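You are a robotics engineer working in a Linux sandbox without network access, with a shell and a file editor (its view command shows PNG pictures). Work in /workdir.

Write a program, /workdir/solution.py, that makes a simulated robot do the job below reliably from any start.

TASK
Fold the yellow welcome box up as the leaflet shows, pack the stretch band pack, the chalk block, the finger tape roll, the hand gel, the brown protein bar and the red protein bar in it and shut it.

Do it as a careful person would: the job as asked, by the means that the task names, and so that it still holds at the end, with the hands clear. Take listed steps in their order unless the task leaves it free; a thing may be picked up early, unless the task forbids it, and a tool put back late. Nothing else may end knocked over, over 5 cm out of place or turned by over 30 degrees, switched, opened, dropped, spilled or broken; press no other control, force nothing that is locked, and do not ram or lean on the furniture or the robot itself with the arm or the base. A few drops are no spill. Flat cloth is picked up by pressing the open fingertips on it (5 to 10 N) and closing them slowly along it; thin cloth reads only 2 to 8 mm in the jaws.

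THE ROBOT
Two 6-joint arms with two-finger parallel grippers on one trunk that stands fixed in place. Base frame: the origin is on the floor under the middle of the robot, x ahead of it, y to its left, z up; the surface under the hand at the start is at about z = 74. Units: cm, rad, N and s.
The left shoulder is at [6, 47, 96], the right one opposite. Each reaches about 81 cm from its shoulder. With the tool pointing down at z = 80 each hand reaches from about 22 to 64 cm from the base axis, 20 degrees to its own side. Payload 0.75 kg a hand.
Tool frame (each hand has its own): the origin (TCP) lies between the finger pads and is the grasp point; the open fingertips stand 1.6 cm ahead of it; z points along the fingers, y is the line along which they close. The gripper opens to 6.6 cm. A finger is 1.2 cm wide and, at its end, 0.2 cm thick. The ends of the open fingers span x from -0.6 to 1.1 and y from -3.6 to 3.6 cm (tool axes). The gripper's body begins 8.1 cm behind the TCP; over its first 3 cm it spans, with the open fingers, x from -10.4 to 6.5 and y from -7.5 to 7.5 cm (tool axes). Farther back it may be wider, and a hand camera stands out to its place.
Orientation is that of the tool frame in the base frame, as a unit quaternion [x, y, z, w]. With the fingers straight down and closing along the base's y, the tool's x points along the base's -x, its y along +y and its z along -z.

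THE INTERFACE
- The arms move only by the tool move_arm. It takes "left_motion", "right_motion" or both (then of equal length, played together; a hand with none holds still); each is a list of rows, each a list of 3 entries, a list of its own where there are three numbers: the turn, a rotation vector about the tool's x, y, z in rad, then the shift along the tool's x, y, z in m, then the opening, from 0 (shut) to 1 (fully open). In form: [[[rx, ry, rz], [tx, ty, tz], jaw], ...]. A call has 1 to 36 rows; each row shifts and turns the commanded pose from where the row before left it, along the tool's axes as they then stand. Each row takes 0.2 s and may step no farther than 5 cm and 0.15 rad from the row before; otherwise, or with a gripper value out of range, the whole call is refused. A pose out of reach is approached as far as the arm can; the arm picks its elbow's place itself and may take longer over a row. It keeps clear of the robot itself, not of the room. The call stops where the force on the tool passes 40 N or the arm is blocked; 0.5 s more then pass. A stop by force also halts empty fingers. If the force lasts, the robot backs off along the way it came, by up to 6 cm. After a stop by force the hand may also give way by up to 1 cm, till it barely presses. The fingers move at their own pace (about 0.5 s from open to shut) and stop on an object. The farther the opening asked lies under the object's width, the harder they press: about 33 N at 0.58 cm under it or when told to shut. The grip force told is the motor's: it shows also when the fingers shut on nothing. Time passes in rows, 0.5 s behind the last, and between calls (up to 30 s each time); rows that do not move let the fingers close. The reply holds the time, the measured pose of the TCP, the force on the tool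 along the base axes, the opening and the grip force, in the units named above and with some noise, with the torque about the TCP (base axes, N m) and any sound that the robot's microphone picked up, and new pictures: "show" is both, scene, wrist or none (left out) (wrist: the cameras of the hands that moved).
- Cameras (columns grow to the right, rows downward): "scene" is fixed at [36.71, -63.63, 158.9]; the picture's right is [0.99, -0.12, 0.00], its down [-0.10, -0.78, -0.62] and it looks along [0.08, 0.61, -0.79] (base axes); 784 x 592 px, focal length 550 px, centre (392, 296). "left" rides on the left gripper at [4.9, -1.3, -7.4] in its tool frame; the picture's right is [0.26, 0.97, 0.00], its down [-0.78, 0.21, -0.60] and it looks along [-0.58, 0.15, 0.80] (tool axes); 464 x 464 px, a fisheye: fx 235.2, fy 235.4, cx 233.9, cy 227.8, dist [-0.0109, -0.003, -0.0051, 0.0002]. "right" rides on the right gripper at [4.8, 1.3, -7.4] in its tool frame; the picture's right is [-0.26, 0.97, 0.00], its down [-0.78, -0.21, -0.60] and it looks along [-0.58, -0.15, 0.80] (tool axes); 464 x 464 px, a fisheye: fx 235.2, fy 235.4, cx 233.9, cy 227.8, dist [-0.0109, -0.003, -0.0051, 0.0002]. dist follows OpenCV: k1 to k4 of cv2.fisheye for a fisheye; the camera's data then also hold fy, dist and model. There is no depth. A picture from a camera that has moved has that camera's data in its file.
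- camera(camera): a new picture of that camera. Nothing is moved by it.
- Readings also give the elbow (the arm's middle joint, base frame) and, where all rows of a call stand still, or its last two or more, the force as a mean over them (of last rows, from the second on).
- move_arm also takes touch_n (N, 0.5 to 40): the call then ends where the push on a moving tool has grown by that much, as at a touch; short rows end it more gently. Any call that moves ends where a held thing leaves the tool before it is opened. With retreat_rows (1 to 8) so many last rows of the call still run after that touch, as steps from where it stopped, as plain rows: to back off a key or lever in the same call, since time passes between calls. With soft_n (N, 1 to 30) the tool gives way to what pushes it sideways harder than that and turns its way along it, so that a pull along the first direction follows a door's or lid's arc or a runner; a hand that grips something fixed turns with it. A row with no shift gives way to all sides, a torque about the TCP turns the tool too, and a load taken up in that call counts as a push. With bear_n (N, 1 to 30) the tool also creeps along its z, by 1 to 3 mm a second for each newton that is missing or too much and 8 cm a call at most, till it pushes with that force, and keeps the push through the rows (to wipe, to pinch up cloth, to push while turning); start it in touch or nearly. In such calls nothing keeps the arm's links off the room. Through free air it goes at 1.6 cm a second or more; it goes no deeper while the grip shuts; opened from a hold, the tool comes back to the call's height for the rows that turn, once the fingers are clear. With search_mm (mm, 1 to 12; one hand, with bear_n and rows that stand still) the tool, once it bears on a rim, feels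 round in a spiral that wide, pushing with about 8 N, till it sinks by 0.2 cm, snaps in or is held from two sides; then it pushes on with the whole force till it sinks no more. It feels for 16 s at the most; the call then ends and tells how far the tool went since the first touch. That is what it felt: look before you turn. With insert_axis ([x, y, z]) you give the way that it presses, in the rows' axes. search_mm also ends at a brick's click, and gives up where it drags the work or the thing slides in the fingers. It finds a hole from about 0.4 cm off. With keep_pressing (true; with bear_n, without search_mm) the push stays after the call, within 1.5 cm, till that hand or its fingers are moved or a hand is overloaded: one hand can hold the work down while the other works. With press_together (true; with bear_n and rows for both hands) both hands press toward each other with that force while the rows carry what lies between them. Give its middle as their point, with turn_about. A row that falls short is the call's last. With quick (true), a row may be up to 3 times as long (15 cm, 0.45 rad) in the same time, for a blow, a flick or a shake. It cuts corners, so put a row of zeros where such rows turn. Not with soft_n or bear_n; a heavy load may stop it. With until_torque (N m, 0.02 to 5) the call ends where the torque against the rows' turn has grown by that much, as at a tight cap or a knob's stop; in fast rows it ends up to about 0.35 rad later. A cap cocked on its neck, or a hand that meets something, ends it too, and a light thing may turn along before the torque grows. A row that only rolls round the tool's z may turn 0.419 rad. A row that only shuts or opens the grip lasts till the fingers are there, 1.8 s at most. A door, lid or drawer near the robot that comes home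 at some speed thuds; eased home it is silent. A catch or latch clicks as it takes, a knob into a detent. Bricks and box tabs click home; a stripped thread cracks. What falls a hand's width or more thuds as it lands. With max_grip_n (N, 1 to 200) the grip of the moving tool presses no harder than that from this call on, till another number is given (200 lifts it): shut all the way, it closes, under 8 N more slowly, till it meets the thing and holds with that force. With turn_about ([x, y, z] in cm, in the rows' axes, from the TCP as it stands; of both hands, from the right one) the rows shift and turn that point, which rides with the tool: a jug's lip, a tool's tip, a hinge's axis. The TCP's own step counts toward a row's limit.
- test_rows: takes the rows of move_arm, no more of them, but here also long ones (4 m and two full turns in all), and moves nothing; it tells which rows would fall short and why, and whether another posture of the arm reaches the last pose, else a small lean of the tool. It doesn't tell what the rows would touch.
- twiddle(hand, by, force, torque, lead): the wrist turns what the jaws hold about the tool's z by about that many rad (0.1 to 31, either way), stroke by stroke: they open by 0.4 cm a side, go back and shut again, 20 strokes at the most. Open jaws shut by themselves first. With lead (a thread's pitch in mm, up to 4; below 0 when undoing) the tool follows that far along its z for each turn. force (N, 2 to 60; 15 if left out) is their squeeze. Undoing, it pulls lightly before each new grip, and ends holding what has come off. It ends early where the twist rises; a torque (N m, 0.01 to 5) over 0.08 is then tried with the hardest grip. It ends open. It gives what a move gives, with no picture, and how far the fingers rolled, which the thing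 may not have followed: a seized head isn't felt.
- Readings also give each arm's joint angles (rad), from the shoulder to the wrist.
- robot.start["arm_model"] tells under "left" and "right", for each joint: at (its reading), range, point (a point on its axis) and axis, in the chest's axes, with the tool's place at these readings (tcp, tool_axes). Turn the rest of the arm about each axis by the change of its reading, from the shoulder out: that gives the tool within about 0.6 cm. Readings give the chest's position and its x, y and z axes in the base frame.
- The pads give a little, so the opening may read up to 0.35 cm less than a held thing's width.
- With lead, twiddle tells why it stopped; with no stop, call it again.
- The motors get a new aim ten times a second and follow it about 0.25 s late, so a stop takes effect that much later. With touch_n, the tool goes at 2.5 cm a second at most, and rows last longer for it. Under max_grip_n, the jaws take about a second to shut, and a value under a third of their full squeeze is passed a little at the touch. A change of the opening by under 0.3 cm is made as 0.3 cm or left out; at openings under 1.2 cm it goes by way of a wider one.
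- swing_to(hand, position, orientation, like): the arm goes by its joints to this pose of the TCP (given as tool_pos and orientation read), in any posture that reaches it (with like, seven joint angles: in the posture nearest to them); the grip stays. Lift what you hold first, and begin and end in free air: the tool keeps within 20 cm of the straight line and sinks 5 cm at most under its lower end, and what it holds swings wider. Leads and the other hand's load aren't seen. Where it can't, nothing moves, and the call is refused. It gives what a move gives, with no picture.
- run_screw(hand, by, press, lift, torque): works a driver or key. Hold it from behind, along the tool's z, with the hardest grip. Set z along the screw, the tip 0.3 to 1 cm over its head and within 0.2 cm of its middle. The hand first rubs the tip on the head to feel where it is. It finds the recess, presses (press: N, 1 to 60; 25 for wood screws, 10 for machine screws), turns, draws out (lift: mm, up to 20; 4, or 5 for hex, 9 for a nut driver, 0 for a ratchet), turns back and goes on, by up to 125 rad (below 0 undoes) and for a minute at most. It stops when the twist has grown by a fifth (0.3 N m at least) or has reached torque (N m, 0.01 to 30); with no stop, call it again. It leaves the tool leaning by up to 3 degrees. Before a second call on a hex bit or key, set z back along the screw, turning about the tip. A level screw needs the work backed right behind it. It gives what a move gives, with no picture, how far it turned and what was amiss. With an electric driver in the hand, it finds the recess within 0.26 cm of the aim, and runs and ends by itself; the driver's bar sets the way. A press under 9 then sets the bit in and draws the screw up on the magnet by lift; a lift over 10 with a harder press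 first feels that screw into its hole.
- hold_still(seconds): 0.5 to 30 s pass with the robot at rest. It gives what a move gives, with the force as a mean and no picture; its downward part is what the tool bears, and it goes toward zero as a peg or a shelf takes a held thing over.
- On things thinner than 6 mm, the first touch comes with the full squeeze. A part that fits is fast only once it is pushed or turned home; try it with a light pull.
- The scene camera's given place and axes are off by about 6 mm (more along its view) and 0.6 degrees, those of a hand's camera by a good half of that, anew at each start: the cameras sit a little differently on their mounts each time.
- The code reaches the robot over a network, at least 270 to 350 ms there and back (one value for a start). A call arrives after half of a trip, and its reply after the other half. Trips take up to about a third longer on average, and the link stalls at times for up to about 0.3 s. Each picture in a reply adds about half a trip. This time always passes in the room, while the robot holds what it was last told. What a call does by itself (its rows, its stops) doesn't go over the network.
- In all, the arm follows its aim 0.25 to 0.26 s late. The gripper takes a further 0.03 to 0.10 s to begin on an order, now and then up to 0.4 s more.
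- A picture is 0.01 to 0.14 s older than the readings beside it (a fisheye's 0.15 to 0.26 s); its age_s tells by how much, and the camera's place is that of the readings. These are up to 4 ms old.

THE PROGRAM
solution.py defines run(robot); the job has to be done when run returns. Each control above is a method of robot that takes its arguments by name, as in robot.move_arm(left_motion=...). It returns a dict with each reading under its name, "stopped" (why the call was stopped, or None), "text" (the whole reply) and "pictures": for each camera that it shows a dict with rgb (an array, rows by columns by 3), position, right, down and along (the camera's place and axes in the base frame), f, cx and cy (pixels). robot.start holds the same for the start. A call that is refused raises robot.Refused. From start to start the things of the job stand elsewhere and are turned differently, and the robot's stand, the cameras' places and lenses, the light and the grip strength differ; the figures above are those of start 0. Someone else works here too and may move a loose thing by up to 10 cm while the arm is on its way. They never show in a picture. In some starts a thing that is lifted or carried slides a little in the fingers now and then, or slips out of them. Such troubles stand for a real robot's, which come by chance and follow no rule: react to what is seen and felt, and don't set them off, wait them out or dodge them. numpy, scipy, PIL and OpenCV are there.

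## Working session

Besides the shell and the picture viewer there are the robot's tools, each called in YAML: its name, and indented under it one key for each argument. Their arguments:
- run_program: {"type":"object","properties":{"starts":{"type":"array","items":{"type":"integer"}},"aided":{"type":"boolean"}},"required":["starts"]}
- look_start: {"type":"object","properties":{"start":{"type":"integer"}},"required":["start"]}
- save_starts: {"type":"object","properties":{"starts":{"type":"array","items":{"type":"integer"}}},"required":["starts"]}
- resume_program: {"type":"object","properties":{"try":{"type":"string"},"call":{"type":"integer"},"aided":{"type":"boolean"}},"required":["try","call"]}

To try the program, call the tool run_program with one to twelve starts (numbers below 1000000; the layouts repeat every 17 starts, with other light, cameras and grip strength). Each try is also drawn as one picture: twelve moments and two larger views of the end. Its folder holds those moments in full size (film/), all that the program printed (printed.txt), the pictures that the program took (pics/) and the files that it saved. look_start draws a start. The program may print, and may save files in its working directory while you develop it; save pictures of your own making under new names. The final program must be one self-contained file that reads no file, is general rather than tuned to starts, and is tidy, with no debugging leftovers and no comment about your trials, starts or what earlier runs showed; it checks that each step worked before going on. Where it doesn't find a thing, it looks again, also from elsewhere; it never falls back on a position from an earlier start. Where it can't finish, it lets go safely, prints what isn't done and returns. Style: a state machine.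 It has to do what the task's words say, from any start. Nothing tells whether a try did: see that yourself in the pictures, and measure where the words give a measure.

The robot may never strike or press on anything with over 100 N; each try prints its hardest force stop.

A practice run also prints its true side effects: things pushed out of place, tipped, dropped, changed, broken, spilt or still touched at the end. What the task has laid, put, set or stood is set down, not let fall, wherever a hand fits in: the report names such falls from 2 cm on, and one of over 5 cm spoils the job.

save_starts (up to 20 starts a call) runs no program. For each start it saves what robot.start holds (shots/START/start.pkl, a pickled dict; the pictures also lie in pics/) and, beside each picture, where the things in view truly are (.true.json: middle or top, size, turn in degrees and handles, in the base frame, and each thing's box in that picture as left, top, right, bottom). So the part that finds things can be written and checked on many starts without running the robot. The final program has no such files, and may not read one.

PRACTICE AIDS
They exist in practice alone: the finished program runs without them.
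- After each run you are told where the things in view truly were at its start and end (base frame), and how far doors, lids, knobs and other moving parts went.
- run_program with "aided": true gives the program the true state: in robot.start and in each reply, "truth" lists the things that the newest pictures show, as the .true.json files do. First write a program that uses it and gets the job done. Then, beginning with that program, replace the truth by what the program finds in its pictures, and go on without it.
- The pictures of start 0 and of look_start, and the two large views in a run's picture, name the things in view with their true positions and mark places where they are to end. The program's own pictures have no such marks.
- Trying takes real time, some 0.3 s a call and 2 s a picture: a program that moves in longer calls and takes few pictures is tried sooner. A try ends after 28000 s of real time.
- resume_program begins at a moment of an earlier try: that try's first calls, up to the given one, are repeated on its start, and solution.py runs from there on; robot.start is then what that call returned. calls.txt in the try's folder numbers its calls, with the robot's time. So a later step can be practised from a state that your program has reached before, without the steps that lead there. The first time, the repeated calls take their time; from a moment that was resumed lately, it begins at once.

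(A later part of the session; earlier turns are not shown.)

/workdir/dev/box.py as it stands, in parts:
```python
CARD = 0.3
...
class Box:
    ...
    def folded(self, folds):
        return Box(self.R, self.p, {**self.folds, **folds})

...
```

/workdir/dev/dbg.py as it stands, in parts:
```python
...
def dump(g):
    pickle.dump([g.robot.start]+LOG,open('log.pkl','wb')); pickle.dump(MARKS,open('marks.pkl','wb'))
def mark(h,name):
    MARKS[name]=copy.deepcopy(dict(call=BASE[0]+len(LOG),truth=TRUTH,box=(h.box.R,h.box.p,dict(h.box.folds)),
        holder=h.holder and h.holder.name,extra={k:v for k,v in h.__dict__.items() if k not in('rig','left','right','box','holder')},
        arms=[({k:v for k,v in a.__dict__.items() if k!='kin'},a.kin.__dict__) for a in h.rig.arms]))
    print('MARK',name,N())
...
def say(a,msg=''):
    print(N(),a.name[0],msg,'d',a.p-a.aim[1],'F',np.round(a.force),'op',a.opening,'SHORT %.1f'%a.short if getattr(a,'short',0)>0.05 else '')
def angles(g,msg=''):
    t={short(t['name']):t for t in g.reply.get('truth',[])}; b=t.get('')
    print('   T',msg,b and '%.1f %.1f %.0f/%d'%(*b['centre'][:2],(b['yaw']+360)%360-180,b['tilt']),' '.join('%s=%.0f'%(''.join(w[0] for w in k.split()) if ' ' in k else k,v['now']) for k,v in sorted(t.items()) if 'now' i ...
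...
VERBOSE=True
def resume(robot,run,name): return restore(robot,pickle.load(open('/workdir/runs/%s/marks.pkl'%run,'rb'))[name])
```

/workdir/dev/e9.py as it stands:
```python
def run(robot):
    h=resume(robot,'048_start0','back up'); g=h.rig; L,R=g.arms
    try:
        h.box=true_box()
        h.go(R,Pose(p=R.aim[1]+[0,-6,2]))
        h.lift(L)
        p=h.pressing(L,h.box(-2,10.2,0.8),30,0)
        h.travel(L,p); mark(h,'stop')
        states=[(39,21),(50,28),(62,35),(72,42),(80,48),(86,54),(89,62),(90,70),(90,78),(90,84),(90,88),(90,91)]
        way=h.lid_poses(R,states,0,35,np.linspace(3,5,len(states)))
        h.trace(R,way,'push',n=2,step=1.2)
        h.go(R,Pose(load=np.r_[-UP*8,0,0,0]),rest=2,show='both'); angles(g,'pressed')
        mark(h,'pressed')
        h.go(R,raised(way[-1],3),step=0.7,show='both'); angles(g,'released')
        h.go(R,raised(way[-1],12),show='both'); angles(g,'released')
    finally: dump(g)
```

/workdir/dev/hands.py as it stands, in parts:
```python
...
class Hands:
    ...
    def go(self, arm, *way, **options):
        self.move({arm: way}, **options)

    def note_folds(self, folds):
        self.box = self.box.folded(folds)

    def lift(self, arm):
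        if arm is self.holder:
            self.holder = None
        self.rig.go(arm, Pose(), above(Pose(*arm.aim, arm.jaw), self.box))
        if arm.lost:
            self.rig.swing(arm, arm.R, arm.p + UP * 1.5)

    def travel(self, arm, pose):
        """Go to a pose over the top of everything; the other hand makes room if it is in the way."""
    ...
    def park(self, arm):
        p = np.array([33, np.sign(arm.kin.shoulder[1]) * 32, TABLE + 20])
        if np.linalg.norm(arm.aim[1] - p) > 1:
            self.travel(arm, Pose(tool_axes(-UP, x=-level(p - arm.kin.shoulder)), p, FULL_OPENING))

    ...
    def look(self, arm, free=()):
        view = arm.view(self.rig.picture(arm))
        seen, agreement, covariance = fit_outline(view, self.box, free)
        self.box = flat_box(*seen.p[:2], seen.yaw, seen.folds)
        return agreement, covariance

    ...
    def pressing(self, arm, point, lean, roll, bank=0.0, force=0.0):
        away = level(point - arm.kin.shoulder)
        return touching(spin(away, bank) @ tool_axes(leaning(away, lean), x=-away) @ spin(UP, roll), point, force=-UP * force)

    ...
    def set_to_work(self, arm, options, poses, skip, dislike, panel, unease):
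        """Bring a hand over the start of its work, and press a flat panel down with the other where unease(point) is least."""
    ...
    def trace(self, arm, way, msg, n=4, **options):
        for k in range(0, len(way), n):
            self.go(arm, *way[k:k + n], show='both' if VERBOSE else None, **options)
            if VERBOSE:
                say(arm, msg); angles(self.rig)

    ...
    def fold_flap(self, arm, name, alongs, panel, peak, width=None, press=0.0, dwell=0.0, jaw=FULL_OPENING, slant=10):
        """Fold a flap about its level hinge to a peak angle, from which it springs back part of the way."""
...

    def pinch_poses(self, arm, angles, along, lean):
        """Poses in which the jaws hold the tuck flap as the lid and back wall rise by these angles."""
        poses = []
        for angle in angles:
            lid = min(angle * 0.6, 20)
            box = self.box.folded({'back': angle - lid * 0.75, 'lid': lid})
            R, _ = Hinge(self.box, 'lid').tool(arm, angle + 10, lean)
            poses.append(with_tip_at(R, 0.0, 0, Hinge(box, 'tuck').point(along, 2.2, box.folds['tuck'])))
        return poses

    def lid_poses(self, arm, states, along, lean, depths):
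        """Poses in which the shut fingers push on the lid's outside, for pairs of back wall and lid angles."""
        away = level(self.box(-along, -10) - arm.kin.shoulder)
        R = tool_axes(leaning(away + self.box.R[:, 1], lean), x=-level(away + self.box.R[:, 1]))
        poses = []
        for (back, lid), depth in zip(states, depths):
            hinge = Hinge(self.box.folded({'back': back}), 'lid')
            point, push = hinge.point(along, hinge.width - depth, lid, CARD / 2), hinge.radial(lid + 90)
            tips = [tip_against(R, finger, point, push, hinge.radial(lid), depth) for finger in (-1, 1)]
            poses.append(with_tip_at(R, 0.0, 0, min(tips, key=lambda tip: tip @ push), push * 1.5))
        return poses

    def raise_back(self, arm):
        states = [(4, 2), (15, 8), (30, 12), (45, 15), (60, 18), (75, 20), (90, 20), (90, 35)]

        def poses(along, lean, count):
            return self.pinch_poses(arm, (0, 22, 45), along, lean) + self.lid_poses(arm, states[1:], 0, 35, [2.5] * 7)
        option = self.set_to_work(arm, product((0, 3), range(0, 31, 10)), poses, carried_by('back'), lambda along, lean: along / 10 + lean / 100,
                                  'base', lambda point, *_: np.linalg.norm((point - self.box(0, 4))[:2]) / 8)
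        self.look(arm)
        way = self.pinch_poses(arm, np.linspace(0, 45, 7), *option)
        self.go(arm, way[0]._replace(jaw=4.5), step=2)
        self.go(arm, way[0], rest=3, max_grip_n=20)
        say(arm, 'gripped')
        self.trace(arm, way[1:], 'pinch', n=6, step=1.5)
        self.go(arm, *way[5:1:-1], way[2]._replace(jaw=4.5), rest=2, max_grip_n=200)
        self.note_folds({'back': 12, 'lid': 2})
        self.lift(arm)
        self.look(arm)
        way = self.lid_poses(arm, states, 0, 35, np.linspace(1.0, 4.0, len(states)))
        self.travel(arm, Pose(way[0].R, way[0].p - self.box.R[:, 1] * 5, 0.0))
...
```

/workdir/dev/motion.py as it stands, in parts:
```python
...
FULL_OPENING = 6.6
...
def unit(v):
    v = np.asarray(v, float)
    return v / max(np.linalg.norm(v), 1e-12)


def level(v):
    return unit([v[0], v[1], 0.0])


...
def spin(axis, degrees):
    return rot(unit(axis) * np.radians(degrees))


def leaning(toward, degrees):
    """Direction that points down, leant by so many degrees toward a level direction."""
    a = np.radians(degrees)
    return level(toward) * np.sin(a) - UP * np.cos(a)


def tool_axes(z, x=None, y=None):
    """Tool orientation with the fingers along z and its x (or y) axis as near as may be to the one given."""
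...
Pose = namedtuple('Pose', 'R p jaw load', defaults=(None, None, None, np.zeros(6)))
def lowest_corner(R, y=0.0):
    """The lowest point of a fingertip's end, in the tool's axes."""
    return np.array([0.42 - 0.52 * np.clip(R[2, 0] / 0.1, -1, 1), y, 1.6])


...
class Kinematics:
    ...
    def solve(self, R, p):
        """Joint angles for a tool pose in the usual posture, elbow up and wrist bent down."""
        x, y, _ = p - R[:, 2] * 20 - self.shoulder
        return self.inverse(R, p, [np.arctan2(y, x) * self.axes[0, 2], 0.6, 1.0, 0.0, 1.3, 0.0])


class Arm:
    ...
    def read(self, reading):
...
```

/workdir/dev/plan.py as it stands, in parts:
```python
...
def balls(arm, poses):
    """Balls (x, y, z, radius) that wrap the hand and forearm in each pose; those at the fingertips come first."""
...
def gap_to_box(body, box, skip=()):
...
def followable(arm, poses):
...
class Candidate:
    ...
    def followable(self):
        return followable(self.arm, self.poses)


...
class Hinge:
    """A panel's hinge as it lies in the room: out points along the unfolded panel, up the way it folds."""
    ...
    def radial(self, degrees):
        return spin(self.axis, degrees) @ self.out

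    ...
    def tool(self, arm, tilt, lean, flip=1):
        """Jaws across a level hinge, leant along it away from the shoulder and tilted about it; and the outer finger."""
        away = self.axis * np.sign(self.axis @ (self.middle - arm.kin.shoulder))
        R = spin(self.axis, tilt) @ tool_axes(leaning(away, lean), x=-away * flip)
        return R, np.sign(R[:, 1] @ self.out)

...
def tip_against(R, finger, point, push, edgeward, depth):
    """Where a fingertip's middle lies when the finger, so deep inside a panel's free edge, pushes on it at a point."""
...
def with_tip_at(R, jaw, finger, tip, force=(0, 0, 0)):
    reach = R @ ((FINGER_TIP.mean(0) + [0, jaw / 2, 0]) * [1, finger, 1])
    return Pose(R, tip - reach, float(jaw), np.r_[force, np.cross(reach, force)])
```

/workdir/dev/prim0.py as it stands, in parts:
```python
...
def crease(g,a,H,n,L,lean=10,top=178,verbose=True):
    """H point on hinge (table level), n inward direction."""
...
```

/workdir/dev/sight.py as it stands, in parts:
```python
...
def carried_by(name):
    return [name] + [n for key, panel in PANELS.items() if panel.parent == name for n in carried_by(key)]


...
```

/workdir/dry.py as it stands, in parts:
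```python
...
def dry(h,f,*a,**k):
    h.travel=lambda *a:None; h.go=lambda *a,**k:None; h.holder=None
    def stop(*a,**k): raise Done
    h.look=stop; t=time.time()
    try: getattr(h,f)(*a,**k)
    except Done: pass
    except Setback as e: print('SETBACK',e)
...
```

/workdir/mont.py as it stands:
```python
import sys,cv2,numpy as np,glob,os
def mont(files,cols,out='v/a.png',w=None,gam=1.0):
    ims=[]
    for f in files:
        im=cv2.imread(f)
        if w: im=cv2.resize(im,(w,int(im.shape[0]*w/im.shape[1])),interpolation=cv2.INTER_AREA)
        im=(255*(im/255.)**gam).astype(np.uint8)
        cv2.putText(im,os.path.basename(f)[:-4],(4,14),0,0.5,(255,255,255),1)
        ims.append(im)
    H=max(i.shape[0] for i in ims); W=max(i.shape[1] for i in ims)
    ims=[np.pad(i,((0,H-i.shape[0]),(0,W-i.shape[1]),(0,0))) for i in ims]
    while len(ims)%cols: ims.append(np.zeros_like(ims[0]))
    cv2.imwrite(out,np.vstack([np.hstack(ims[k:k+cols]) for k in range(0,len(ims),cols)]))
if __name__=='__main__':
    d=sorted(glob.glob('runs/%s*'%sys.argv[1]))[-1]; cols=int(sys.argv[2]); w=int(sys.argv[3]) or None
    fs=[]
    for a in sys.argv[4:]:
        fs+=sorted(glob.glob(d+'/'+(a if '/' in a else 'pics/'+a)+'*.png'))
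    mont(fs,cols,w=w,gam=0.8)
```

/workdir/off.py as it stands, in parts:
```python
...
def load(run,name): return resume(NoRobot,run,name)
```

resume_program:
  try: "048_start0"
  call: 305
  aided: true

```text
start 0: the program ran to its end; ended at 844 s after 12 calls; force stops 0; side effects: wb box front is still touched; picture: runs/049_start0/film.png
truly, at the start (base frame, cm): yellow welcome box middle [43.5, -4.7, 74.1], turned 175.0 degrees; stretch band pack middle [49.8, 33.3, 75.0], turned 0.0 degrees; yellow welcome box inside top [43.4, -4.9, 74.3], turned 175.0 degrees; chalk block middle [46.4, 23.7, 75.1], turned -64.0 degrees; finger tape roll middle [63.5, 34.5, 75.2], turned -74.0 degrees; hand gel middle [57.1, 26.1, 75.0], turned -20.0 degrees; brown protein bar middle [32.9, 22.7, 74.9], turned -3.0 degrees; red protein bar middle [36.6, 33.2, 74.9], turned -24.0 degrees; yellow welcome box right side middle [30.1, -3.5, 74.1], turned to 0.0 degrees (shut 90.0, open 0.0); yellow welcome box right front ear middle [31.2, 7.7, 74.1], turned to -0.0 degrees (shut 90.0, open 0.0); yellow welcome box right back ear middle [29.1, -14.7, 74.1], turned to 0.0 degrees (shut 90.0, open 0.0); yellow welcome box front wall middle [44.6, 6.6, 74.1], turned to -0.0 degrees (shut 90.0, open 0.0); yellow welcome box wall top middle [44.8, 9.7, 74.1], turned to -0.0 degrees (shut 90.0, open 0.0); small yellow plate middle [56.5, 40.5, 78.6], turned 0.0 degrees; medium green plate middle [56.5, 44.9, 79.6], turned 0.0 degrees; yellow welcome box inner wall middle [45.1, 12.7, 74.1], turned to -0.0 degrees (shut 90.0, open 0.0)
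truly, at the end (base frame, cm): yellow welcome box middle [46.6, 8.7, 74.1], turned -162.0 degrees; stretch band pack middle [49.8, 33.3, 75.0], turned 0.0 degrees; yellow welcome box inside top [46.6, 8.5, 74.3], turned -162.0 degrees; chalk block middle [46.4, 23.7, 75.1], turned -64.0 degrees; finger tape roll middle [63.5, 34.5, 75.2], turned -74.0 degrees; hand gel middle [57.1, 26.1, 75.0], turned -20.0 degrees; brown protein bar middle [32.9, 22.7, 74.9], turned -3.0 degrees; red protein bar middle [36.6, 33.2, 74.9], turned -24.0 degrees; yellow welcome box front wall middle [43.9, 16.9, 76.9], turned to 89.5 degrees (shut 90.0, open 0.0); yellow welcome box inner wall middle [44.2, 16.2, 76.9], turned to 87.7 degrees (shut 90.0, open 0.0); yellow welcome box wall top middle [44.0, 16.6, 79.6], turned to 91.5 degrees (shut 90.0, open 0.0); yellow welcome box right front ear middle [36.7, 14.2, 76.9], turned to 89.6 degrees (shut 90.0, open 0.0); yellow welcome box lid flap middle [50.2, -2.5, 94.5], turned to 89.1 degrees (shut 90.0, open 0.0); yellow welcome box right side middle [36.4, 5.4, 76.9], turned to 89.4 degrees (shut 90.0, open 0.0); yellow welcome box left side middle [56.8, 11.9, 76.9], turned to 89.4 degrees (shut 90.0, open 0.0); yellow welcome box lid middle [50.6, -4.0, 86.2], turned to 39.7 degrees (shut 90.0, open 0.0)
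truly, parts that move: yellow welcome box right side turns from 90 (shut) to 0 (open) degrees: 0 at the start, 0 to 89.4 on the way, 89.4 at the end; yellow welcome box right front ear turns from 90 (shut) to 0 (open) degrees: -0 at the start, -0 to 89.6 on the way, 89.6 at the end; yellow welcome box right back ear turns from 90 (shut) to 0 (open) degrees: 0 at the start, 0 to 90.1 on the way, 89.3 at the end; yellow welcome box front wall turns from 90 (shut) to 0 (open) degrees: -0 at the start, -0 to 89.5 on the way, 89.5 at the end; yellow welcome box wall top turns from 90 (shut) to 0 (open) degrees: -0 at the start, -0 to 91.6 on the way, 91.5 at the end; yellow welcome box inner wall turns from 90 (shut) to 0 (open) degrees: -0 at the start, -0 to 87.8 on the way, 87.7 at the end; yellow welcome box back wall turns from 90 (shut) to 0 (open) degrees: -0.1 at the start, -0.1 to 90.5 on the way, 60.8 at the end; yellow welcome box lid turns from 90 (shut) to 0 (open) degrees: 0.1 at the start, -1.7 to 73.2 on the way, 39.7 at the end
MARK stop #308
#309 r push d [-0.21  0.31  0.3 ] F [-6. -5. -0.] op 0.0 
   T  45.2 7.8 4/0 back=53 fs=89 fw=99 inner=88 lid=25 nw=91 rim=92 tuck=98
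#310 r push d [-0.32  0.07  0.15] F [-7. -9. -1.] op 0.0 
   T  45.2 7.8 4/0 back=78 fw=99 lid=34 nbe=89 ns=89 nw=91 tuck=98
#311 r push d [-0.18 -0.    0.05] F [ -8. -11.  -1.] op 0.0 
   T  45.3 7.8 4/0 back=90 fw=99 lid=48 nbe=90 ns=89 nw=91 tuck=98
#312 r push d [ 1.14 -0.22  1.87] F [ -5. -12.   9.] op 0.0 
   T  46.8 8.4 14/0 back=90 fw=99 lid=60 nbe=90 ns=89 nw=91 tuck=92
#313 r push d [0.56 0.39 2.07] F [-4. -9. 12.] op 0.0 
   T  46.6 8.6 17/0 back=90 fw=99 lid=73 nbe=90 ns=89 nw=91 tuck=93
#314 r push d [0.63 0.72 3.4 ] F [ 0.  0. 19.] op 0.0 
   T  46.8 8.8 17/0 back=90 fw=99 lid=73 nbe=90 ns=89 nw=91 tuck=93
   T pressed 46.8 8.8 17/0 back=90 fw=99 lid=73 nbe=90 ns=89 nw=91 tuck=92
MARK pressed #315
   T released 46.6 8.6 18/0 back=88 fw=99 lid=73 nbe=90 ns=89 nw=91 tuck=87
   T released 46.6 8.7 18/0 back=61 fw=99 inner=88 lid=47 nbe=89 ns=89 nw=91 rim=92 tuck=89
```

```bash
cd /workdir && python3 mont.py 049 3 520 $(ls runs/049_start0/pics | grep scene.png | tail -7 | head -3| sed 's/.png//') $(ls runs/049_start0/pics | grep right.png | tail -7 | head -3| sed 's/.png//')
```

```text
(no output)
```

View /workdir/v/a.png

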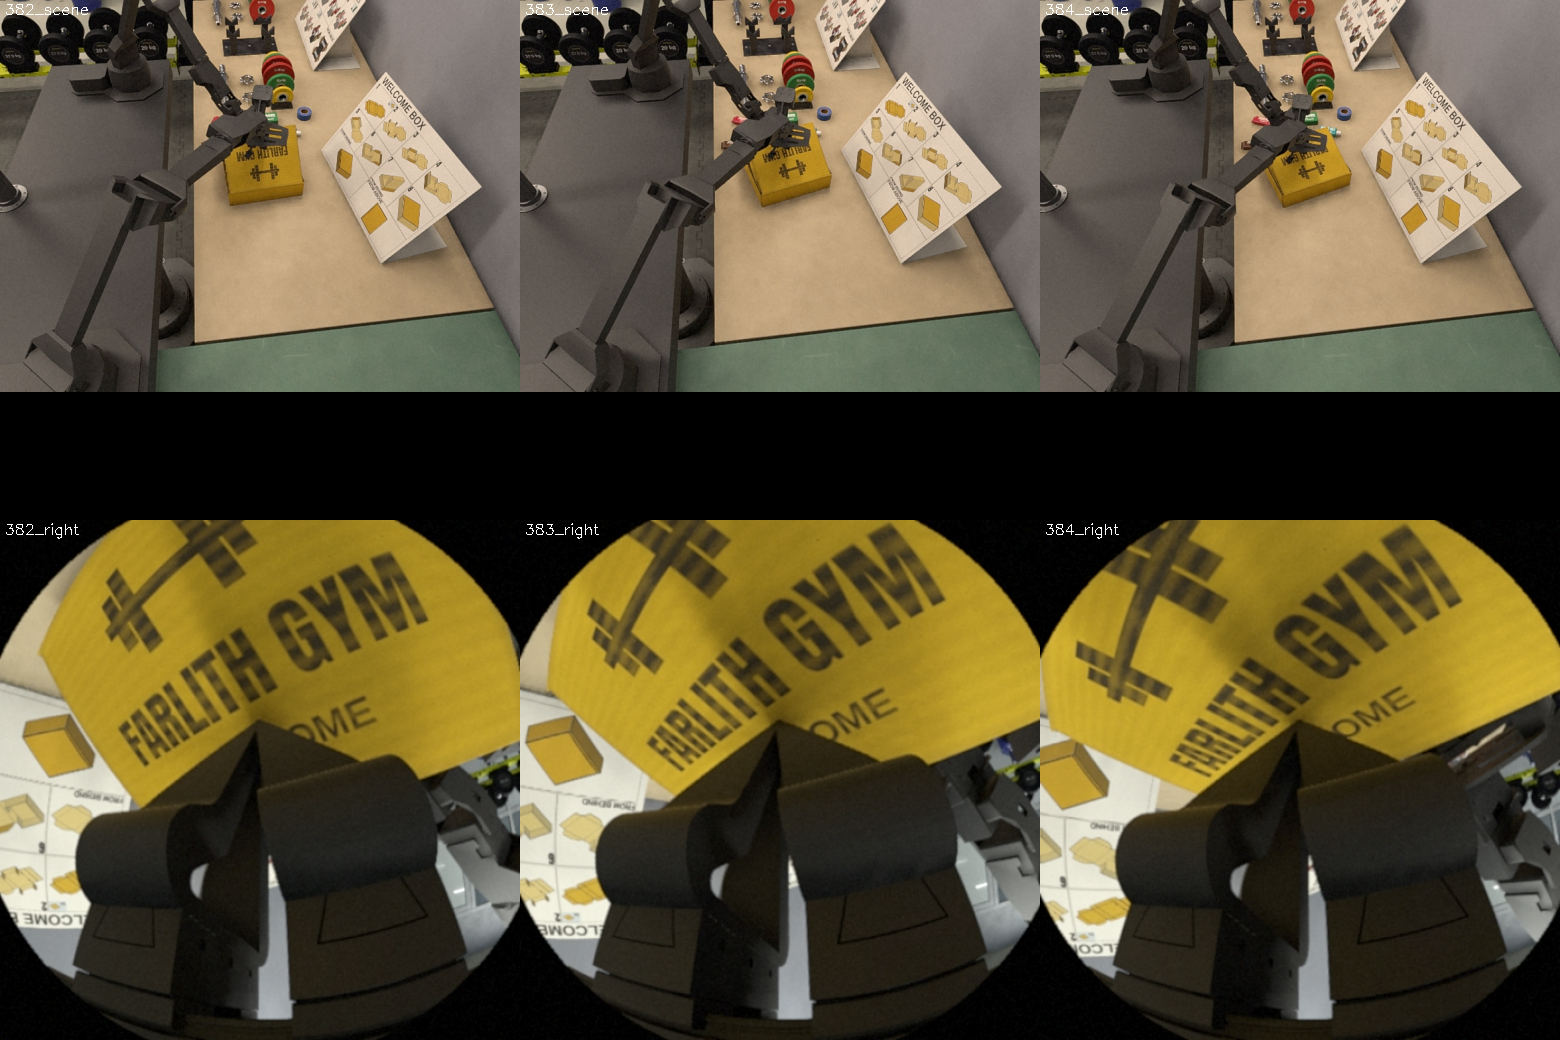

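```bash
cd /workdir && python3 - <<'E'
s=open('dev/e9.py').read()
s=s.replace("""        p=h.pressing(L,h.box(-2,10.2,0.8),30,0)
        h.travel(L,p); mark(h,'stop')
""","""        h.park(L); mark(h,'stop')
""")
open('dev/e9.py','w').write(s)
E
./mk.sh motion.py box.py sight.py plan.py hands.py dbg.py e9.py
```

```text
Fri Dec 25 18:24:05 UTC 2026
```

resume_program:
  try: "048_start0"
  call: 305
  aided: true

```text
start 0: the program ran to its end; ended at 843 s after 12 calls; force stops 0; side effects: wb box lid is still touched; picture: runs/050_start0/film.png
truly, at the start (base frame, cm): yellow welcome box middle [43.5, -4.7, 74.1], turned 175.0 degrees; stretch band pack middle [49.8, 33.3, 75.0], turned 0.0 degrees; yellow welcome box inside top [43.4, -4.9, 74.3], turned 175.0 degrees; chalk block middle [46.4, 23.7, 75.1], turned -64.0 degrees; finger tape roll middle [63.5, 34.5, 75.2], turned -74.0 degrees; hand gel middle [57.1, 26.1, 75.0], turned -20.0 degrees; brown protein bar middle [32.9, 22.7, 74.9], turned -3.0 degrees; red protein bar middle [36.6, 33.2, 74.9], turned -24.0 degrees; yellow welcome box right side middle [30.1, -3.5, 74.1], turned to 0.0 degrees (shut 90.0, open 0.0); yellow welcome box right front ear middle [31.2, 7.7, 74.1], turned to -0.0 degrees (shut 90.0, open 0.0); yellow welcome box right back ear middle [29.1, -14.7, 74.1], turned to 0.0 degrees (shut 90.0, open 0.0); yellow welcome box front wall middle [44.6, 6.6, 74.1], turned to -0.0 degrees (shut 90.0, open 0.0); yellow welcome box wall top middle [44.8, 9.7, 74.1], turned to -0.0 degrees (shut 90.0, open 0.0); small yellow plate middle [56.5, 40.5, 78.6], turned 0.0 degrees; medium green plate middle [56.5, 44.9, 79.6], turned 0.0 degrees; yellow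 welcome box inner wall middle [45.1, 12.7, 74.1], turned to -0.0 degrees (shut 90.0, open 0.0)
truly, at the end (base frame, cm): yellow welcome box middle [44.0, 23.0, 74.1], turned -170.0 degrees; stretch band pack middle [50.4, 37.8, 75.0], turned -37.0 degrees; chalk block middle [44.5, 34.7, 75.1], turned -80.0 degrees; finger tape roll middle [63.5, 34.5, 75.2], turned -74.0 degrees; hand gel middle [57.7, 27.7, 75.0], turned -47.0 degrees; brown protein bar middle [30.3, 31.2, 74.9], turned 11.0 degrees; yellow welcome box lid flap middle [45.8, 12.9, 94.7], turned to 97.8 degrees (shut 90.0, open 0.0); yellow welcome box lid middle [46.1, 11.0, 86.8], turned to 33.6 degrees (shut 90.0, open 0.0); yellow welcome box right lid wing middle [35.7, 11.3, 87.2], turned to 91.2 degrees (shut 90.0, open 0.0); yellow welcome box left lid wing middle [55.4, 14.7, 87.2], turned to 99.2 degrees (shut 90.0, open 0.0); yellow welcome box wall top middle [42.5, 31.3, 79.6], turned to 91.5 degrees (shut 90.0, open 0.0); yellow welcome box right front ear middle [34.9, 29.9, 76.9], turned to 89.6 degrees (shut 90.0, open 0.0); yellow welcome box back wall middle [45.8, 12.9, 76.4], turned to 53.9 degrees (shut 90.0, open 0.0); yellow welcome box right back ear middle [37.8, 13.4, 76.9], turned to 88.8 degrees (shut 90.0, open 0.0); yellow welcome box front wall middle [42.5, 31.6, 76.9], turned to 89.5 degrees (shut 90.0, open 0.0); yellow welcome box inner wall middle [42.6, 30.9, 76.9], turned to 87.8 degrees (shut 90.0, open 0.0)
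truly, parts that move: yellow welcome box right side turns from 90 (shut) to 0 (open) degrees: 0 at the start, 0 to 89.4 on the way, 89.4 at the end; yellow welcome box right front ear turns from 90 (shut) to 0 (open) degrees: -0 at the start, -0 to 89.6 on the way, 89.6 at the end; yellow welcome box right back ear turns from 90 (shut) to 0 (open) degrees: 0 at the start, 0 to 88.8 on the way, 88.8 at the end; yellow welcome box front wall turns from 90 (shut) to 0 (open) degrees: -0 at the start, -0 to 89.5 on the way, 89.5 at the end; yellow welcome box wall top turns from 90 (shut) to 0 (open) degrees: -0 at the start, -0 to 91.5 on the way, 91.5 at the end; yellow welcome box inner wall turns from 90 (shut) to 0 (open) degrees: -0 at the start, -0 to 87.8 on the way, 87.8 at the end; yellow welcome box lid flap turns from 90 (shut) to 0 (open) degrees: 97.8 at the start, 97.8 to 97.8 on the way, 97.8 at the end; yellow welcome box lid turns from 90 (shut) to 0 (open) degrees: 21.1 at the start, 20.3 to 58.5 on the way, 33.6 at the end
MARK stop #308
#309 r push d [-0.12  0.35  0.33] F [-6. -6. -0.] op 0.0 
   T  45.1 9.4 3/0 back=49 fw=99 front=90 lid=24 nbe=89 nfe=90 nw=91 rim=92 tuck=98
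#310 r push d [-0.24  0.26  0.11] F [-6. -8. -1.] op 0.0 
   T  45.0 15.1 8/0 back=60 fw=99 front=90 inner=88 lid=28 nbe=89 nfe=90 nw=91 rim=92 tuck=98
#311 r push d [-0.13 -0.02 -0.06] F [ -8. -10.   0.] op 0.0 
   T  44.1 17.8 5/0 back=69 fw=99 lid=31 nbe=89 nfe=90 nw=91 rim=92 tuck=98
#312 r push d [ 0.17 -0.35 -0.14] F [ -7. -12.   1.] op 0.0 
   T  43.9 21.4 11/0 back=63 fw=99 lid=30 nbe=89 nfe=90 ns=89 nw=91 rim=92 tuck=98
#313 r push d [ 0.17 -0.27  0.05] F [3. 1. 2.] op 0.0 
   T  43.9 22.0 11/0 back=63 fw=99 lid=30 nbe=89 nfe=90 ns=89 nw=91 rim=92 tuck=98
#314 r push d [ 0.07 -0.    0.59] F [-1. -2.  6.] op 0.0 
   T  43.8 22.3 11/0 back=60 fw=99 lid=32 nbe=89 nfe=90 ns=89 nw=91 rim=92 tuck=98
   T pressed 44.0 23.0 10/0 back=35 fw=99 lid=58 nbe=89 nfe=90 ns=89 nw=91 rim=92 tuck=98
MARK pressed #315
   T released 44.0 23.0 10/0 back=53 fw=99 lid=36 nbe=89 nfe=90 ns=89 nw=91 rim=92 tuck=98
   T released 44.0 23.0 10/0 back=54 fw=99 front=90 inner=88 lid=34 nbe=89 nfe=90 nw=91 rim=92 tuck=98
```

```bash
cd /workdir && python3 - <<'E'
s=open('dev/e9.py').read()
s=s.replace("""        h.park(L); mark(h,'stop')
""","""        Rl=tool_axes(leaning(-h.box.R[:,1],48),x=h.box.R[:,1])
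        p=with_tip_at(Rl,6.6,0,h.box(0,9.3,3.2)); p=p._replace(p=h.box(0,9.3,3.2)-Rl@[0.42,0,1.6])
        print([gap_to_box(balls(L,[p])[0,4:],h.box.folded({'back':90,'lid':a}),('front','rim','inner')) for a in range(40,91,10)], followable(L,[p]))
        h.travel(L,p); mark(h,'stop')
""")
open('dev/e9.py','w').write(s)
E
./mk.sh motion.py box.py sight.py plan.py hands.py dbg.py e9.py
```

```text
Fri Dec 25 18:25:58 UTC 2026
```

resume_program:
  try: "048_start0"
  call: 305
  aided: true

```text
start 0: the program ran to its end; ended at 845 s after 12 calls; force stops 0; side effects: wb box front is still touched; picture: runs/051_start0/film.png
truly, at the start (base frame, cm): yellow welcome box middle [43.5, -4.7, 74.1], turned 175.0 degrees; stretch band pack middle [49.8, 33.3, 75.0], turned 0.0 degrees; yellow welcome box inside top [43.4, -4.9, 74.3], turned 175.0 degrees; chalk block middle [46.4, 23.7, 75.1], turned -64.0 degrees; finger tape roll middle [63.5, 34.5, 75.2], turned -74.0 degrees; hand gel middle [57.1, 26.1, 75.0], turned -20.0 degrees; brown protein bar middle [32.9, 22.7, 74.9], turned -3.0 degrees; red protein bar middle [36.6, 33.2, 74.9], turned -24.0 degrees; yellow welcome box right side middle [30.1, -3.5, 74.1], turned to 0.0 degrees (shut 90.0, open 0.0); yellow welcome box right front ear middle [31.2, 7.7, 74.1], turned to -0.0 degrees (shut 90.0, open 0.0); yellow welcome box right back ear middle [29.1, -14.7, 74.1], turned to 0.0 degrees (shut 90.0, open 0.0); yellow welcome box front wall middle [44.6, 6.6, 74.1], turned to -0.0 degrees (shut 90.0, open 0.0); yellow welcome box wall top middle [44.8, 9.7, 74.1], turned to -0.0 degrees (shut 90.0, open 0.0); small yellow plate middle [56.5, 40.5, 78.6], turned 0.0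 degrees; medium green plate middle [56.5, 44.9, 79.6], turned 0.0 degrees; yellow welcome box inner wall middle [45.1, 12.7, 74.1], turned to -0.0 degrees (shut 90.0, open 0.0)
truly, at the end (base frame, cm): yellow welcome box middle [45.2, 7.7, 74.1], turned -176.0 degrees; stretch band pack middle [49.8, 33.3, 75.0], turned 0.0 degrees; yellow welcome box inside top [45.2, 7.5, 74.3], turned -176.0 degrees; chalk block middle [46.4, 23.7, 75.1], turned -64.0 degrees; finger tape roll middle [63.5, 34.5, 75.2], turned -74.0 degrees; hand gel middle [57.1, 26.1, 75.0], turned -20.0 degrees; brown protein bar middle [32.9, 22.7, 74.9], turned -3.0 degrees; red protein bar middle [36.6, 33.2, 74.9], turned -24.0 degrees; yellow welcome box front wall middle [44.6, 16.3, 76.9], turned to 89.5 degrees (shut 90.0, open 0.0); yellow welcome box wall top middle [44.7, 16.0, 79.6], turned to 91.5 degrees (shut 90.0, open 0.0); yellow welcome box inner wall middle [44.7, 15.6, 76.9], turned to 87.8 degrees (shut 90.0, open 0.0); yellow welcome box right front ear middle [36.9, 15.5, 76.9], turned to 89.6 degrees (shut 90.0, open 0.0); yellow welcome box lid flap middle [45.6, 0.5, 93.5], turned to 99.8 degrees (shut 90.0, open 0.0); yellow welcome box left side middle [55.8, 8.3, 76.9], turned to 89.5 degrees (shut 90.0, open 0.0); yellow welcome box lid middle [45.8, -3.1, 86.3], turned to 51.9 degrees (shut 90.0, open 0.0); yellow welcome box right side middle [34.5, 7.0, 76.9], turned to 89.5 degrees (shut 90.0, open 0.0)
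truly, parts that move: yellow welcome box right side turns from 90 (shut) to 0 (open) degrees: 0 at the start, 0 to 89.5 on the way, 89.5 at the end; yellow welcome box right front ear turns from 90 (shut) to 0 (open) degrees: -0 at the start, -0 to 89.6 on the way, 89.6 at the end; yellow welcome box right back ear turns from 90 (shut) to 0 (open) degrees: 0 at the start, 0 to 88.8 on the way, 88.8 at the end; yellow welcome box front wall turns from 90 (shut) to 0 (open) degrees: -0 at the start, -0 to 89.5 on the way, 89.5 at the end; yellow welcome box wall top turns from 90 (shut) to 0 (open) degrees: -0 at the start, -0 to 91.5 on the way, 91.5 at the end; yellow welcome box inner wall turns from 90 (shut) to 0 (open) degrees: -0 at the start, -0 to 87.8 on the way, 87.8 at the end; yellow welcome box lid flap turns from 90 (shut) to 0 (open) degrees: 97.8 at the start, 97.8 to 99.8 on the way, 99.8 at the end; yellow welcome box lid turns from 90 (shut) to 0 (open) degrees: 21.1 at the start, 20.3 to 92.3 on the way, 51.9 at the end
[np.float64(3.166872090284183), np.float64(3.166872090284183), np.float64(3.166872090284183), np.float64(3.166872090284183), np.float64(3.166872090284183), np.float64(3.166872090284183)] True
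MARK stop #308
#309 r push d [-0.11  0.23  0.31] F [-6. -5. -0.] op 0.0 
   T  45.2 7.7 4/0 fs=89 fw=99 front=90 inner=88 lid=25 nfe=90 nw=91 rim=92 tuck=98
#310 r push d [-0.17  0.08  0.17] F [-7. -9. -1.] op 0.0 
   T  45.2 7.7 4/0 fs=89 fw=99 front=90 inner=88 lid=35 nfe=90 ns=89 nw=91 rim=92 tuck=98
#311 r push d [-0.1   0.01  0.06] F [ -8. -10.   1.] op 0.0 
   T  45.2 7.7 4/0 back=90 fs=89 fw=99 front=90 inner=88 lid=48 nfe=90 nw=91 rim=92 tuck=98
#312 r push d [ 0.01 -0.04  0.09] F [ -8. -12.   2.] op 0.0 
   T  45.4 7.7 3/0 back=90 fw=99 front=90 inner=88 lid=69 nfe=90 ns=89 nw=91 rim=92
#313 r push d [-0.22 -0.   -0.15] F [-4. -5.  3.] op 0.0 
   T  45.3 7.6 4/0 fs=89 fw=99 front=90 inner=88 lid=85 nfe=90 ns=89 nw=91 rim=92
#314 r push d [-0.26  0.21  0.2 ] F [1. 2. 4.] op 0.0 
   T  45.3 7.6 4/0 fw=99 front=90 inner=88 lid=90 nfe=90 ns=89 nw=91 rim=92
   T pressed 45.2 7.5 4/0 fw=99 front=90 inner=88 lid=92 nfe=90 ns=90 nw=91 rim=92
MARK pressed #315
   T released 45.2 7.6 4/0 fs=90 fw=99 front=90 inner=88 lid=79 nfe=90 ns=90 nw=91 rim=92
   T released 45.2 7.7 4/0 fs=90 fw=99 front=90 inner=88 lid=55 nfe=90 ns=90 nw=91 rim=92 tuck=100
```

```bash
cd /workdir && python3 - <<'E'
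s=open('dev/hands.py').read()
i=s.index("    def pinch_poses(")
s=s[:i]+'''    def pinch_poses(self, arm, angles, along, lean):
        """Poses in which the jaws hold the tuck flap as the lid and back wall rise by these angles."""
        poses = []
        for angle in angles:
            lid = min(angle * 0.6, 17)
            box = self.box.folded({'back': angle - lid * 0.75, 'lid': lid})
            R, _ = Hinge(self.box, 'lid').tool(arm, angle + box.folds['tuck'] - 90, lean)
            poses.append(with_tip_at(R, 0.0, 0, Hinge(box, 'tuck').point(along, 2.6, box.folds['tuck'])))
        return poses

    def start_lid(self, arm, peak=60):
        """Lift the lid by its tuck flap, till the back wall's crease takes a set."""
        def poses(along, lean, count):
            way = self.pinch_poses(arm, np.linspace(0, peak, count), along, lean)
            return [way[0]._replace(jaw=5.0)] + way
        option = self.set_to_work(arm, product((0, 3), range(0, 31, 10)), poses, carried_by('back'), lambda along, lean: along / 10 + lean / 100,
                                  'base', lambda point, *_: np.linalg.norm((point - self.box(0, 3))[:2]) / 8)
        self.look(arm)
        way = poses(*option, count=9)
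        self.go(arm, way[0]._replace(p=way[0].p - way[0].R[:, 2] * 4), way[0], step=2)
        self.go(arm, way[1], rest=3, max_grip_n=20)
        say(arm, 'gripped')
        self.trace(arm, way[2:], 'pinch', n=8, step=1.5)
        self.go(arm, *way[8:3:-1], way[4]._replace(jaw=5.0), rest=2, max_grip_n=200)
        self.note_folds({'back': 18, 'lid': 0})
        self.lift(arm)

    def brace_pose(self, arm, end, lean, along, height):
        """The pose in which the open fingertips touch the front (1) or back (-1) wall from outside."""
        outward = self.box.R[:, 1] * end
        R = tool_axes(leaning(-outward, lean), x=outward)
        return Pose(R, self.box(along, end * 8.8, height) - R @ np.array([-0.1, 0, 1.6]), FULL_OPENING)

    def lid_poses(self, arm, states, along, lean):
        """Poses in which the shut fingers push on the lid's outside, for back wall and lid angles and depths from its edge."""
        away = level(level(self.box(-along, -10) - arm.kin.shoulder) + self.box.R[:, 1])
        poses = []
        for back, lid, depth in states:
            R = tool_axes(leaning(away, np.interp(back + lid, (40, 120), (35, lean))), x=-away)
            hinge = Hinge(self.box.folded({'back': back}), 'lid')
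            point, push = hinge.point(along, hinge.width - depth, lid, CARD / 2), hinge.radial(lid + 90)
            tips = [tip_against(R, finger, point, push, hinge.radial(lid), depth) for finger in (-1, 1)]
            poses.append(with_tip_at(R, 0.0, 0, min(tips, key=lambda tip: tip @ push), push * 1.0))
        return poses

    def corner_pose(self, arm, lid, tuck, along, lean, push=0.0):
        """The pose in which one fingertip lies on the lid and the other on the tuck flap, astride their crease."""
        box = self.box.folded({'back': 90, 'lid': lid})
        hinge = Hinge(box, 'tuck')
        upper, lower = hinge.point(along, -2.6, 0, CARD / 2), hinge.point(along, 2.6, tuck, CARD / 2)
        across = unit(upper - lower)
        R = tool_axes(np.cross(hinge.axis, across), x=-self.box.R[:, 0])
        R = R @ spin(V, -lean)
        force = hinge.radial(tuck + 90) * push + hinge.up * 1.0
        return Pose(R, (upper + lower) / 2 - R @ lowest_corner(R), np.linalg.norm(upper - lower), np.r_[force, 0, 0, 0])
'''
open('dev/hands.py','w').write(s)
E
cat > dev/e9.py <<'E'
def run(robot):
    h=resume(robot,'039_start0','placed'); g=h.rig; L,R=g.arms
    global VERBOSE; VERBOSE=False
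    try:
        h.firmness=32
        h.fold_flap(R,'tuck',[3,5,1],'lid',112,dwell=3); h.look(R); mark(h,'tuck')
        h.firmness=28
        h.fold_flap(R,'far wing',[-1.8,0],'lid',155,dwell=10); h.look(R); mark(h,'far wing')
        h.fold_flap(R,'near wing',[1.8,0],'lid',156,dwell=10); h.look(R); mark(h,'near wing')
        h.firmness=15; VERBOSE=True
        h.start_lid(R); h.look(R); mark(h,'lid started')
    finally: dump(g)
E
./mk.sh motion.py box.py sight.py plan.py hands.py dbg.py e9.py; cat > t1.py <<'E'
exec(open('/workdir/dry.py').read())
h=load('046_start0','near wing'); L,R=h.rig.arms
h.note_folds({'tuck':63})
dry(h,'start_lid',R)
for lid,t in ((62,63),(66,112),(79,112),(80,70),(90,20)):
  for lean in (0,15):
    p=h.corner_pose(L,lid,t,0,lean); print(lid,t,p.R[:,2],p.R[:,0],(p.p-h.box.p)@h.box.R,p.jaw,L.kin.solve(p.R,p.p))
for e,a in ((1,L),(-1,R)):
    p=h.brace_pose(a,e,45,0,1); print(a.kin.solve(p.R,p.p))
E
python3 t1.py
```

```text
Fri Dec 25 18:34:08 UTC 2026
#285 work right [0, 20] hold [1.25 2.89 0.3 ] [10, 0, 0] 1.13 0.16
62 63 [-0.    0.06  1.  ] [-1.   -0.04  0.  ] [ 0.42  5.59 10.5 ] 4.590478424056067 (array([ 0.77,  1.22,  0.93,  3.05,  2.2 , -0.82]), 23.009748243462795)
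62 63 [0.26 0.07 0.96] [-0.97 -0.02  0.26] [-0.51  5.59 10.58] 4.590478424056067 (array([ 1.15,  1.22,  0.03, -1.41,  2.2 , -3.05]), 53.32043169669536)
66 112 [-0.02  0.53  0.85] [-1.   -0.04  0.  ] [0.42 4.31 9.18] 3.156514369814402 (array([ 0.9 ,  1.22,  0.03, -2.4 ,  0.48, -1.69]), 51.502218177953054)
66 112 [0.24 0.52 0.82] [-0.97  0.1   0.22] [-0.51  4.36  9.25] 3.156514369814402 (array([ 0.97,  1.22,  0.83, -2.28,  2.2 , -0.22]), 26.044771893538282)
79 112 [-0.03  0.71  0.71] [-1.   -0.04  0.  ] [0.42 4.77 6.18] 3.1565143698143894 (array([ 0.92,  1.22,  0.03, -2.72,  1.59, -1.1 ]), 47.51274836604666)
79 112 [0.23 0.69 0.68] [-0.97  0.15  0.18] [-0.51  4.83  6.23] 3.1565143698143894 (array([ 1.01,  1.22,  0.03, -1.46,  0.57, -2.83]), 56.318869055661374)
80 70 [-0.02  0.42  0.91] [-1.   -0.04  0.  ] [0.42 6.17 5.8 ] 4.431663561208066 (array([ 0.85,  1.22,  0.51, -2.64,  2.2 , -0.47]), 26.866935792445783)
80 70 [0.24 0.42 0.88] [-0.97  0.08  0.23] [-0.51  6.2   5.88] 4.431663561208066 (array([ 1.1 ,  1.22,  0.03, -0.97,  2.2 , -3.05]), 60.264367821885116)
90 20 [-0.01  0.17  0.98] [-1.   -0.04  0.  ] [0.42 7.34 3.79] 5.173094768963565 (array([ 0.91,  1.04,  0.43, -0.21,  2.06, -2.99]), 60.741441072505424)
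90 20 [0.25 0.18 0.95] [-0.97  0.01  0.25] [-0.51  7.35  3.86] 5.173094768963565 (array([ 0.86,  1.22,  0.96, -2.63,  2.2 , -0.41]), 24.577736718938276)
(array([ 0.43,  0.69,  1.86,  1.38,  0.7 , -2.27]), 2.0054819501953623e-06)
(array([ 0.65,  0.85,  1.49,  1.2 ,  0.67, -1.91]), 1.773307603977066e-06)
```

```bash
cd /workdir && sed -i 's/tool_axes(np.cross(hinge.axis, across), x=-self.box.R\[:, 0\])/tool_axes(np.cross(across, hinge.axis), x=-self.box.R[:, 0])/' dev/hands.py && ./mk.sh motion.py box.py sight.py plan.py hands.py dbg.py e9.py; python3 t1.py
```

```text
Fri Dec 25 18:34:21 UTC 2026
#285 work right [0, 20] hold [1.25 2.89 0.3 ] [10, 0, 0] 1.13 0.16
62 63 [ 0.   -0.06 -1.  ] [-1.   -0.04  0.  ] [ 0.42  5.78 13.69] 4.590478424056067 (array([0.73, 0.62, 1.27, 0.05, 1.21, 0.75]), 2.2360929807265192e-06)
62 63 [ 0.26 -0.05 -0.96] [-0.96 -0.05 -0.26] [ 0.49  5.79 13.88] 4.590478424056067 (array([ 0.81,  0.51,  1.48, -0.19,  0.94,  0.95]), 0.00011866620237384642)
66 112 [ 0.02 -0.53 -0.85] [-1.   -0.04  0.  ] [ 0.42  6.01 11.9 ] 3.156514369814402 (array([0.58, 0.5 , 1.66, 0.68, 0.76, 0.16]), 0.0002955727638035358)
66 112 [ 0.28 -0.5  -0.82] [-0.96 -0.17 -0.22] [ 0.49  6.11 12.06] 3.156514369814402 (array([0.66, 0.4 , 1.84, 0.64, 0.4 , 0.24]), 4.322734029566129e-05)
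79 112 [ 0.03 -0.71 -0.71] [-1.   -0.04  0.  ] [0.42 7.04 8.44] 3.1565143698143894 (array([ 0.49,  0.57,  1.8 ,  1.2 ,  0.72, -0.41]), 0.00144440738779159)
79 112 [ 0.28 -0.67 -0.68] [-0.96 -0.22 -0.18] [0.49 7.17 8.57] 3.1565143698143894 (array([ 0.57,  0.49,  1.98,  1.68,  0.43, -0.81]), 6.322388468299599e-06)
80 70 [ 0.02 -0.42 -0.91] [-1.   -0.04  0.  ] [0.42 7.52 8.7 ] 4.431663561208066 (array([0.59, 0.55, 1.65, 0.53, 0.75, 0.27]), 0.0001270386616941327)
80 70 [ 0.27 -0.4  -0.88] [-0.96 -0.14 -0.23] [0.49 7.6  8.87] 4.431663561208066 (array([0.67, 0.46, 1.84, 0.39, 0.39, 0.43]), 4.38862614318937e-06)
90 20 [ 0.01 -0.17 -0.98] [-1.   -0.04  0.  ] [0.42 7.9  6.94] 5.173094768963565 (array([0.67, 0.63, 1.51, 0.17, 0.9 , 0.6 ]), 4.304789740781818e-06)
90 20 [ 0.26 -0.16 -0.95] [-0.96 -0.08 -0.25] [0.49 7.93 7.12] 5.173094768963565 (array([ 0.75,  0.54,  1.7 , -0.11,  0.6 ,  0.89]), 0.001229951563542851)
(array([ 0.43,  0.69,  1.86,  1.38,  0.7 , -2.27]), 2.0054819501953623e-06)
(array([ 0.65,  0.85,  1.49,  1.2 ,  0.67, -1.91]), 1.773307603977066e-06)
```

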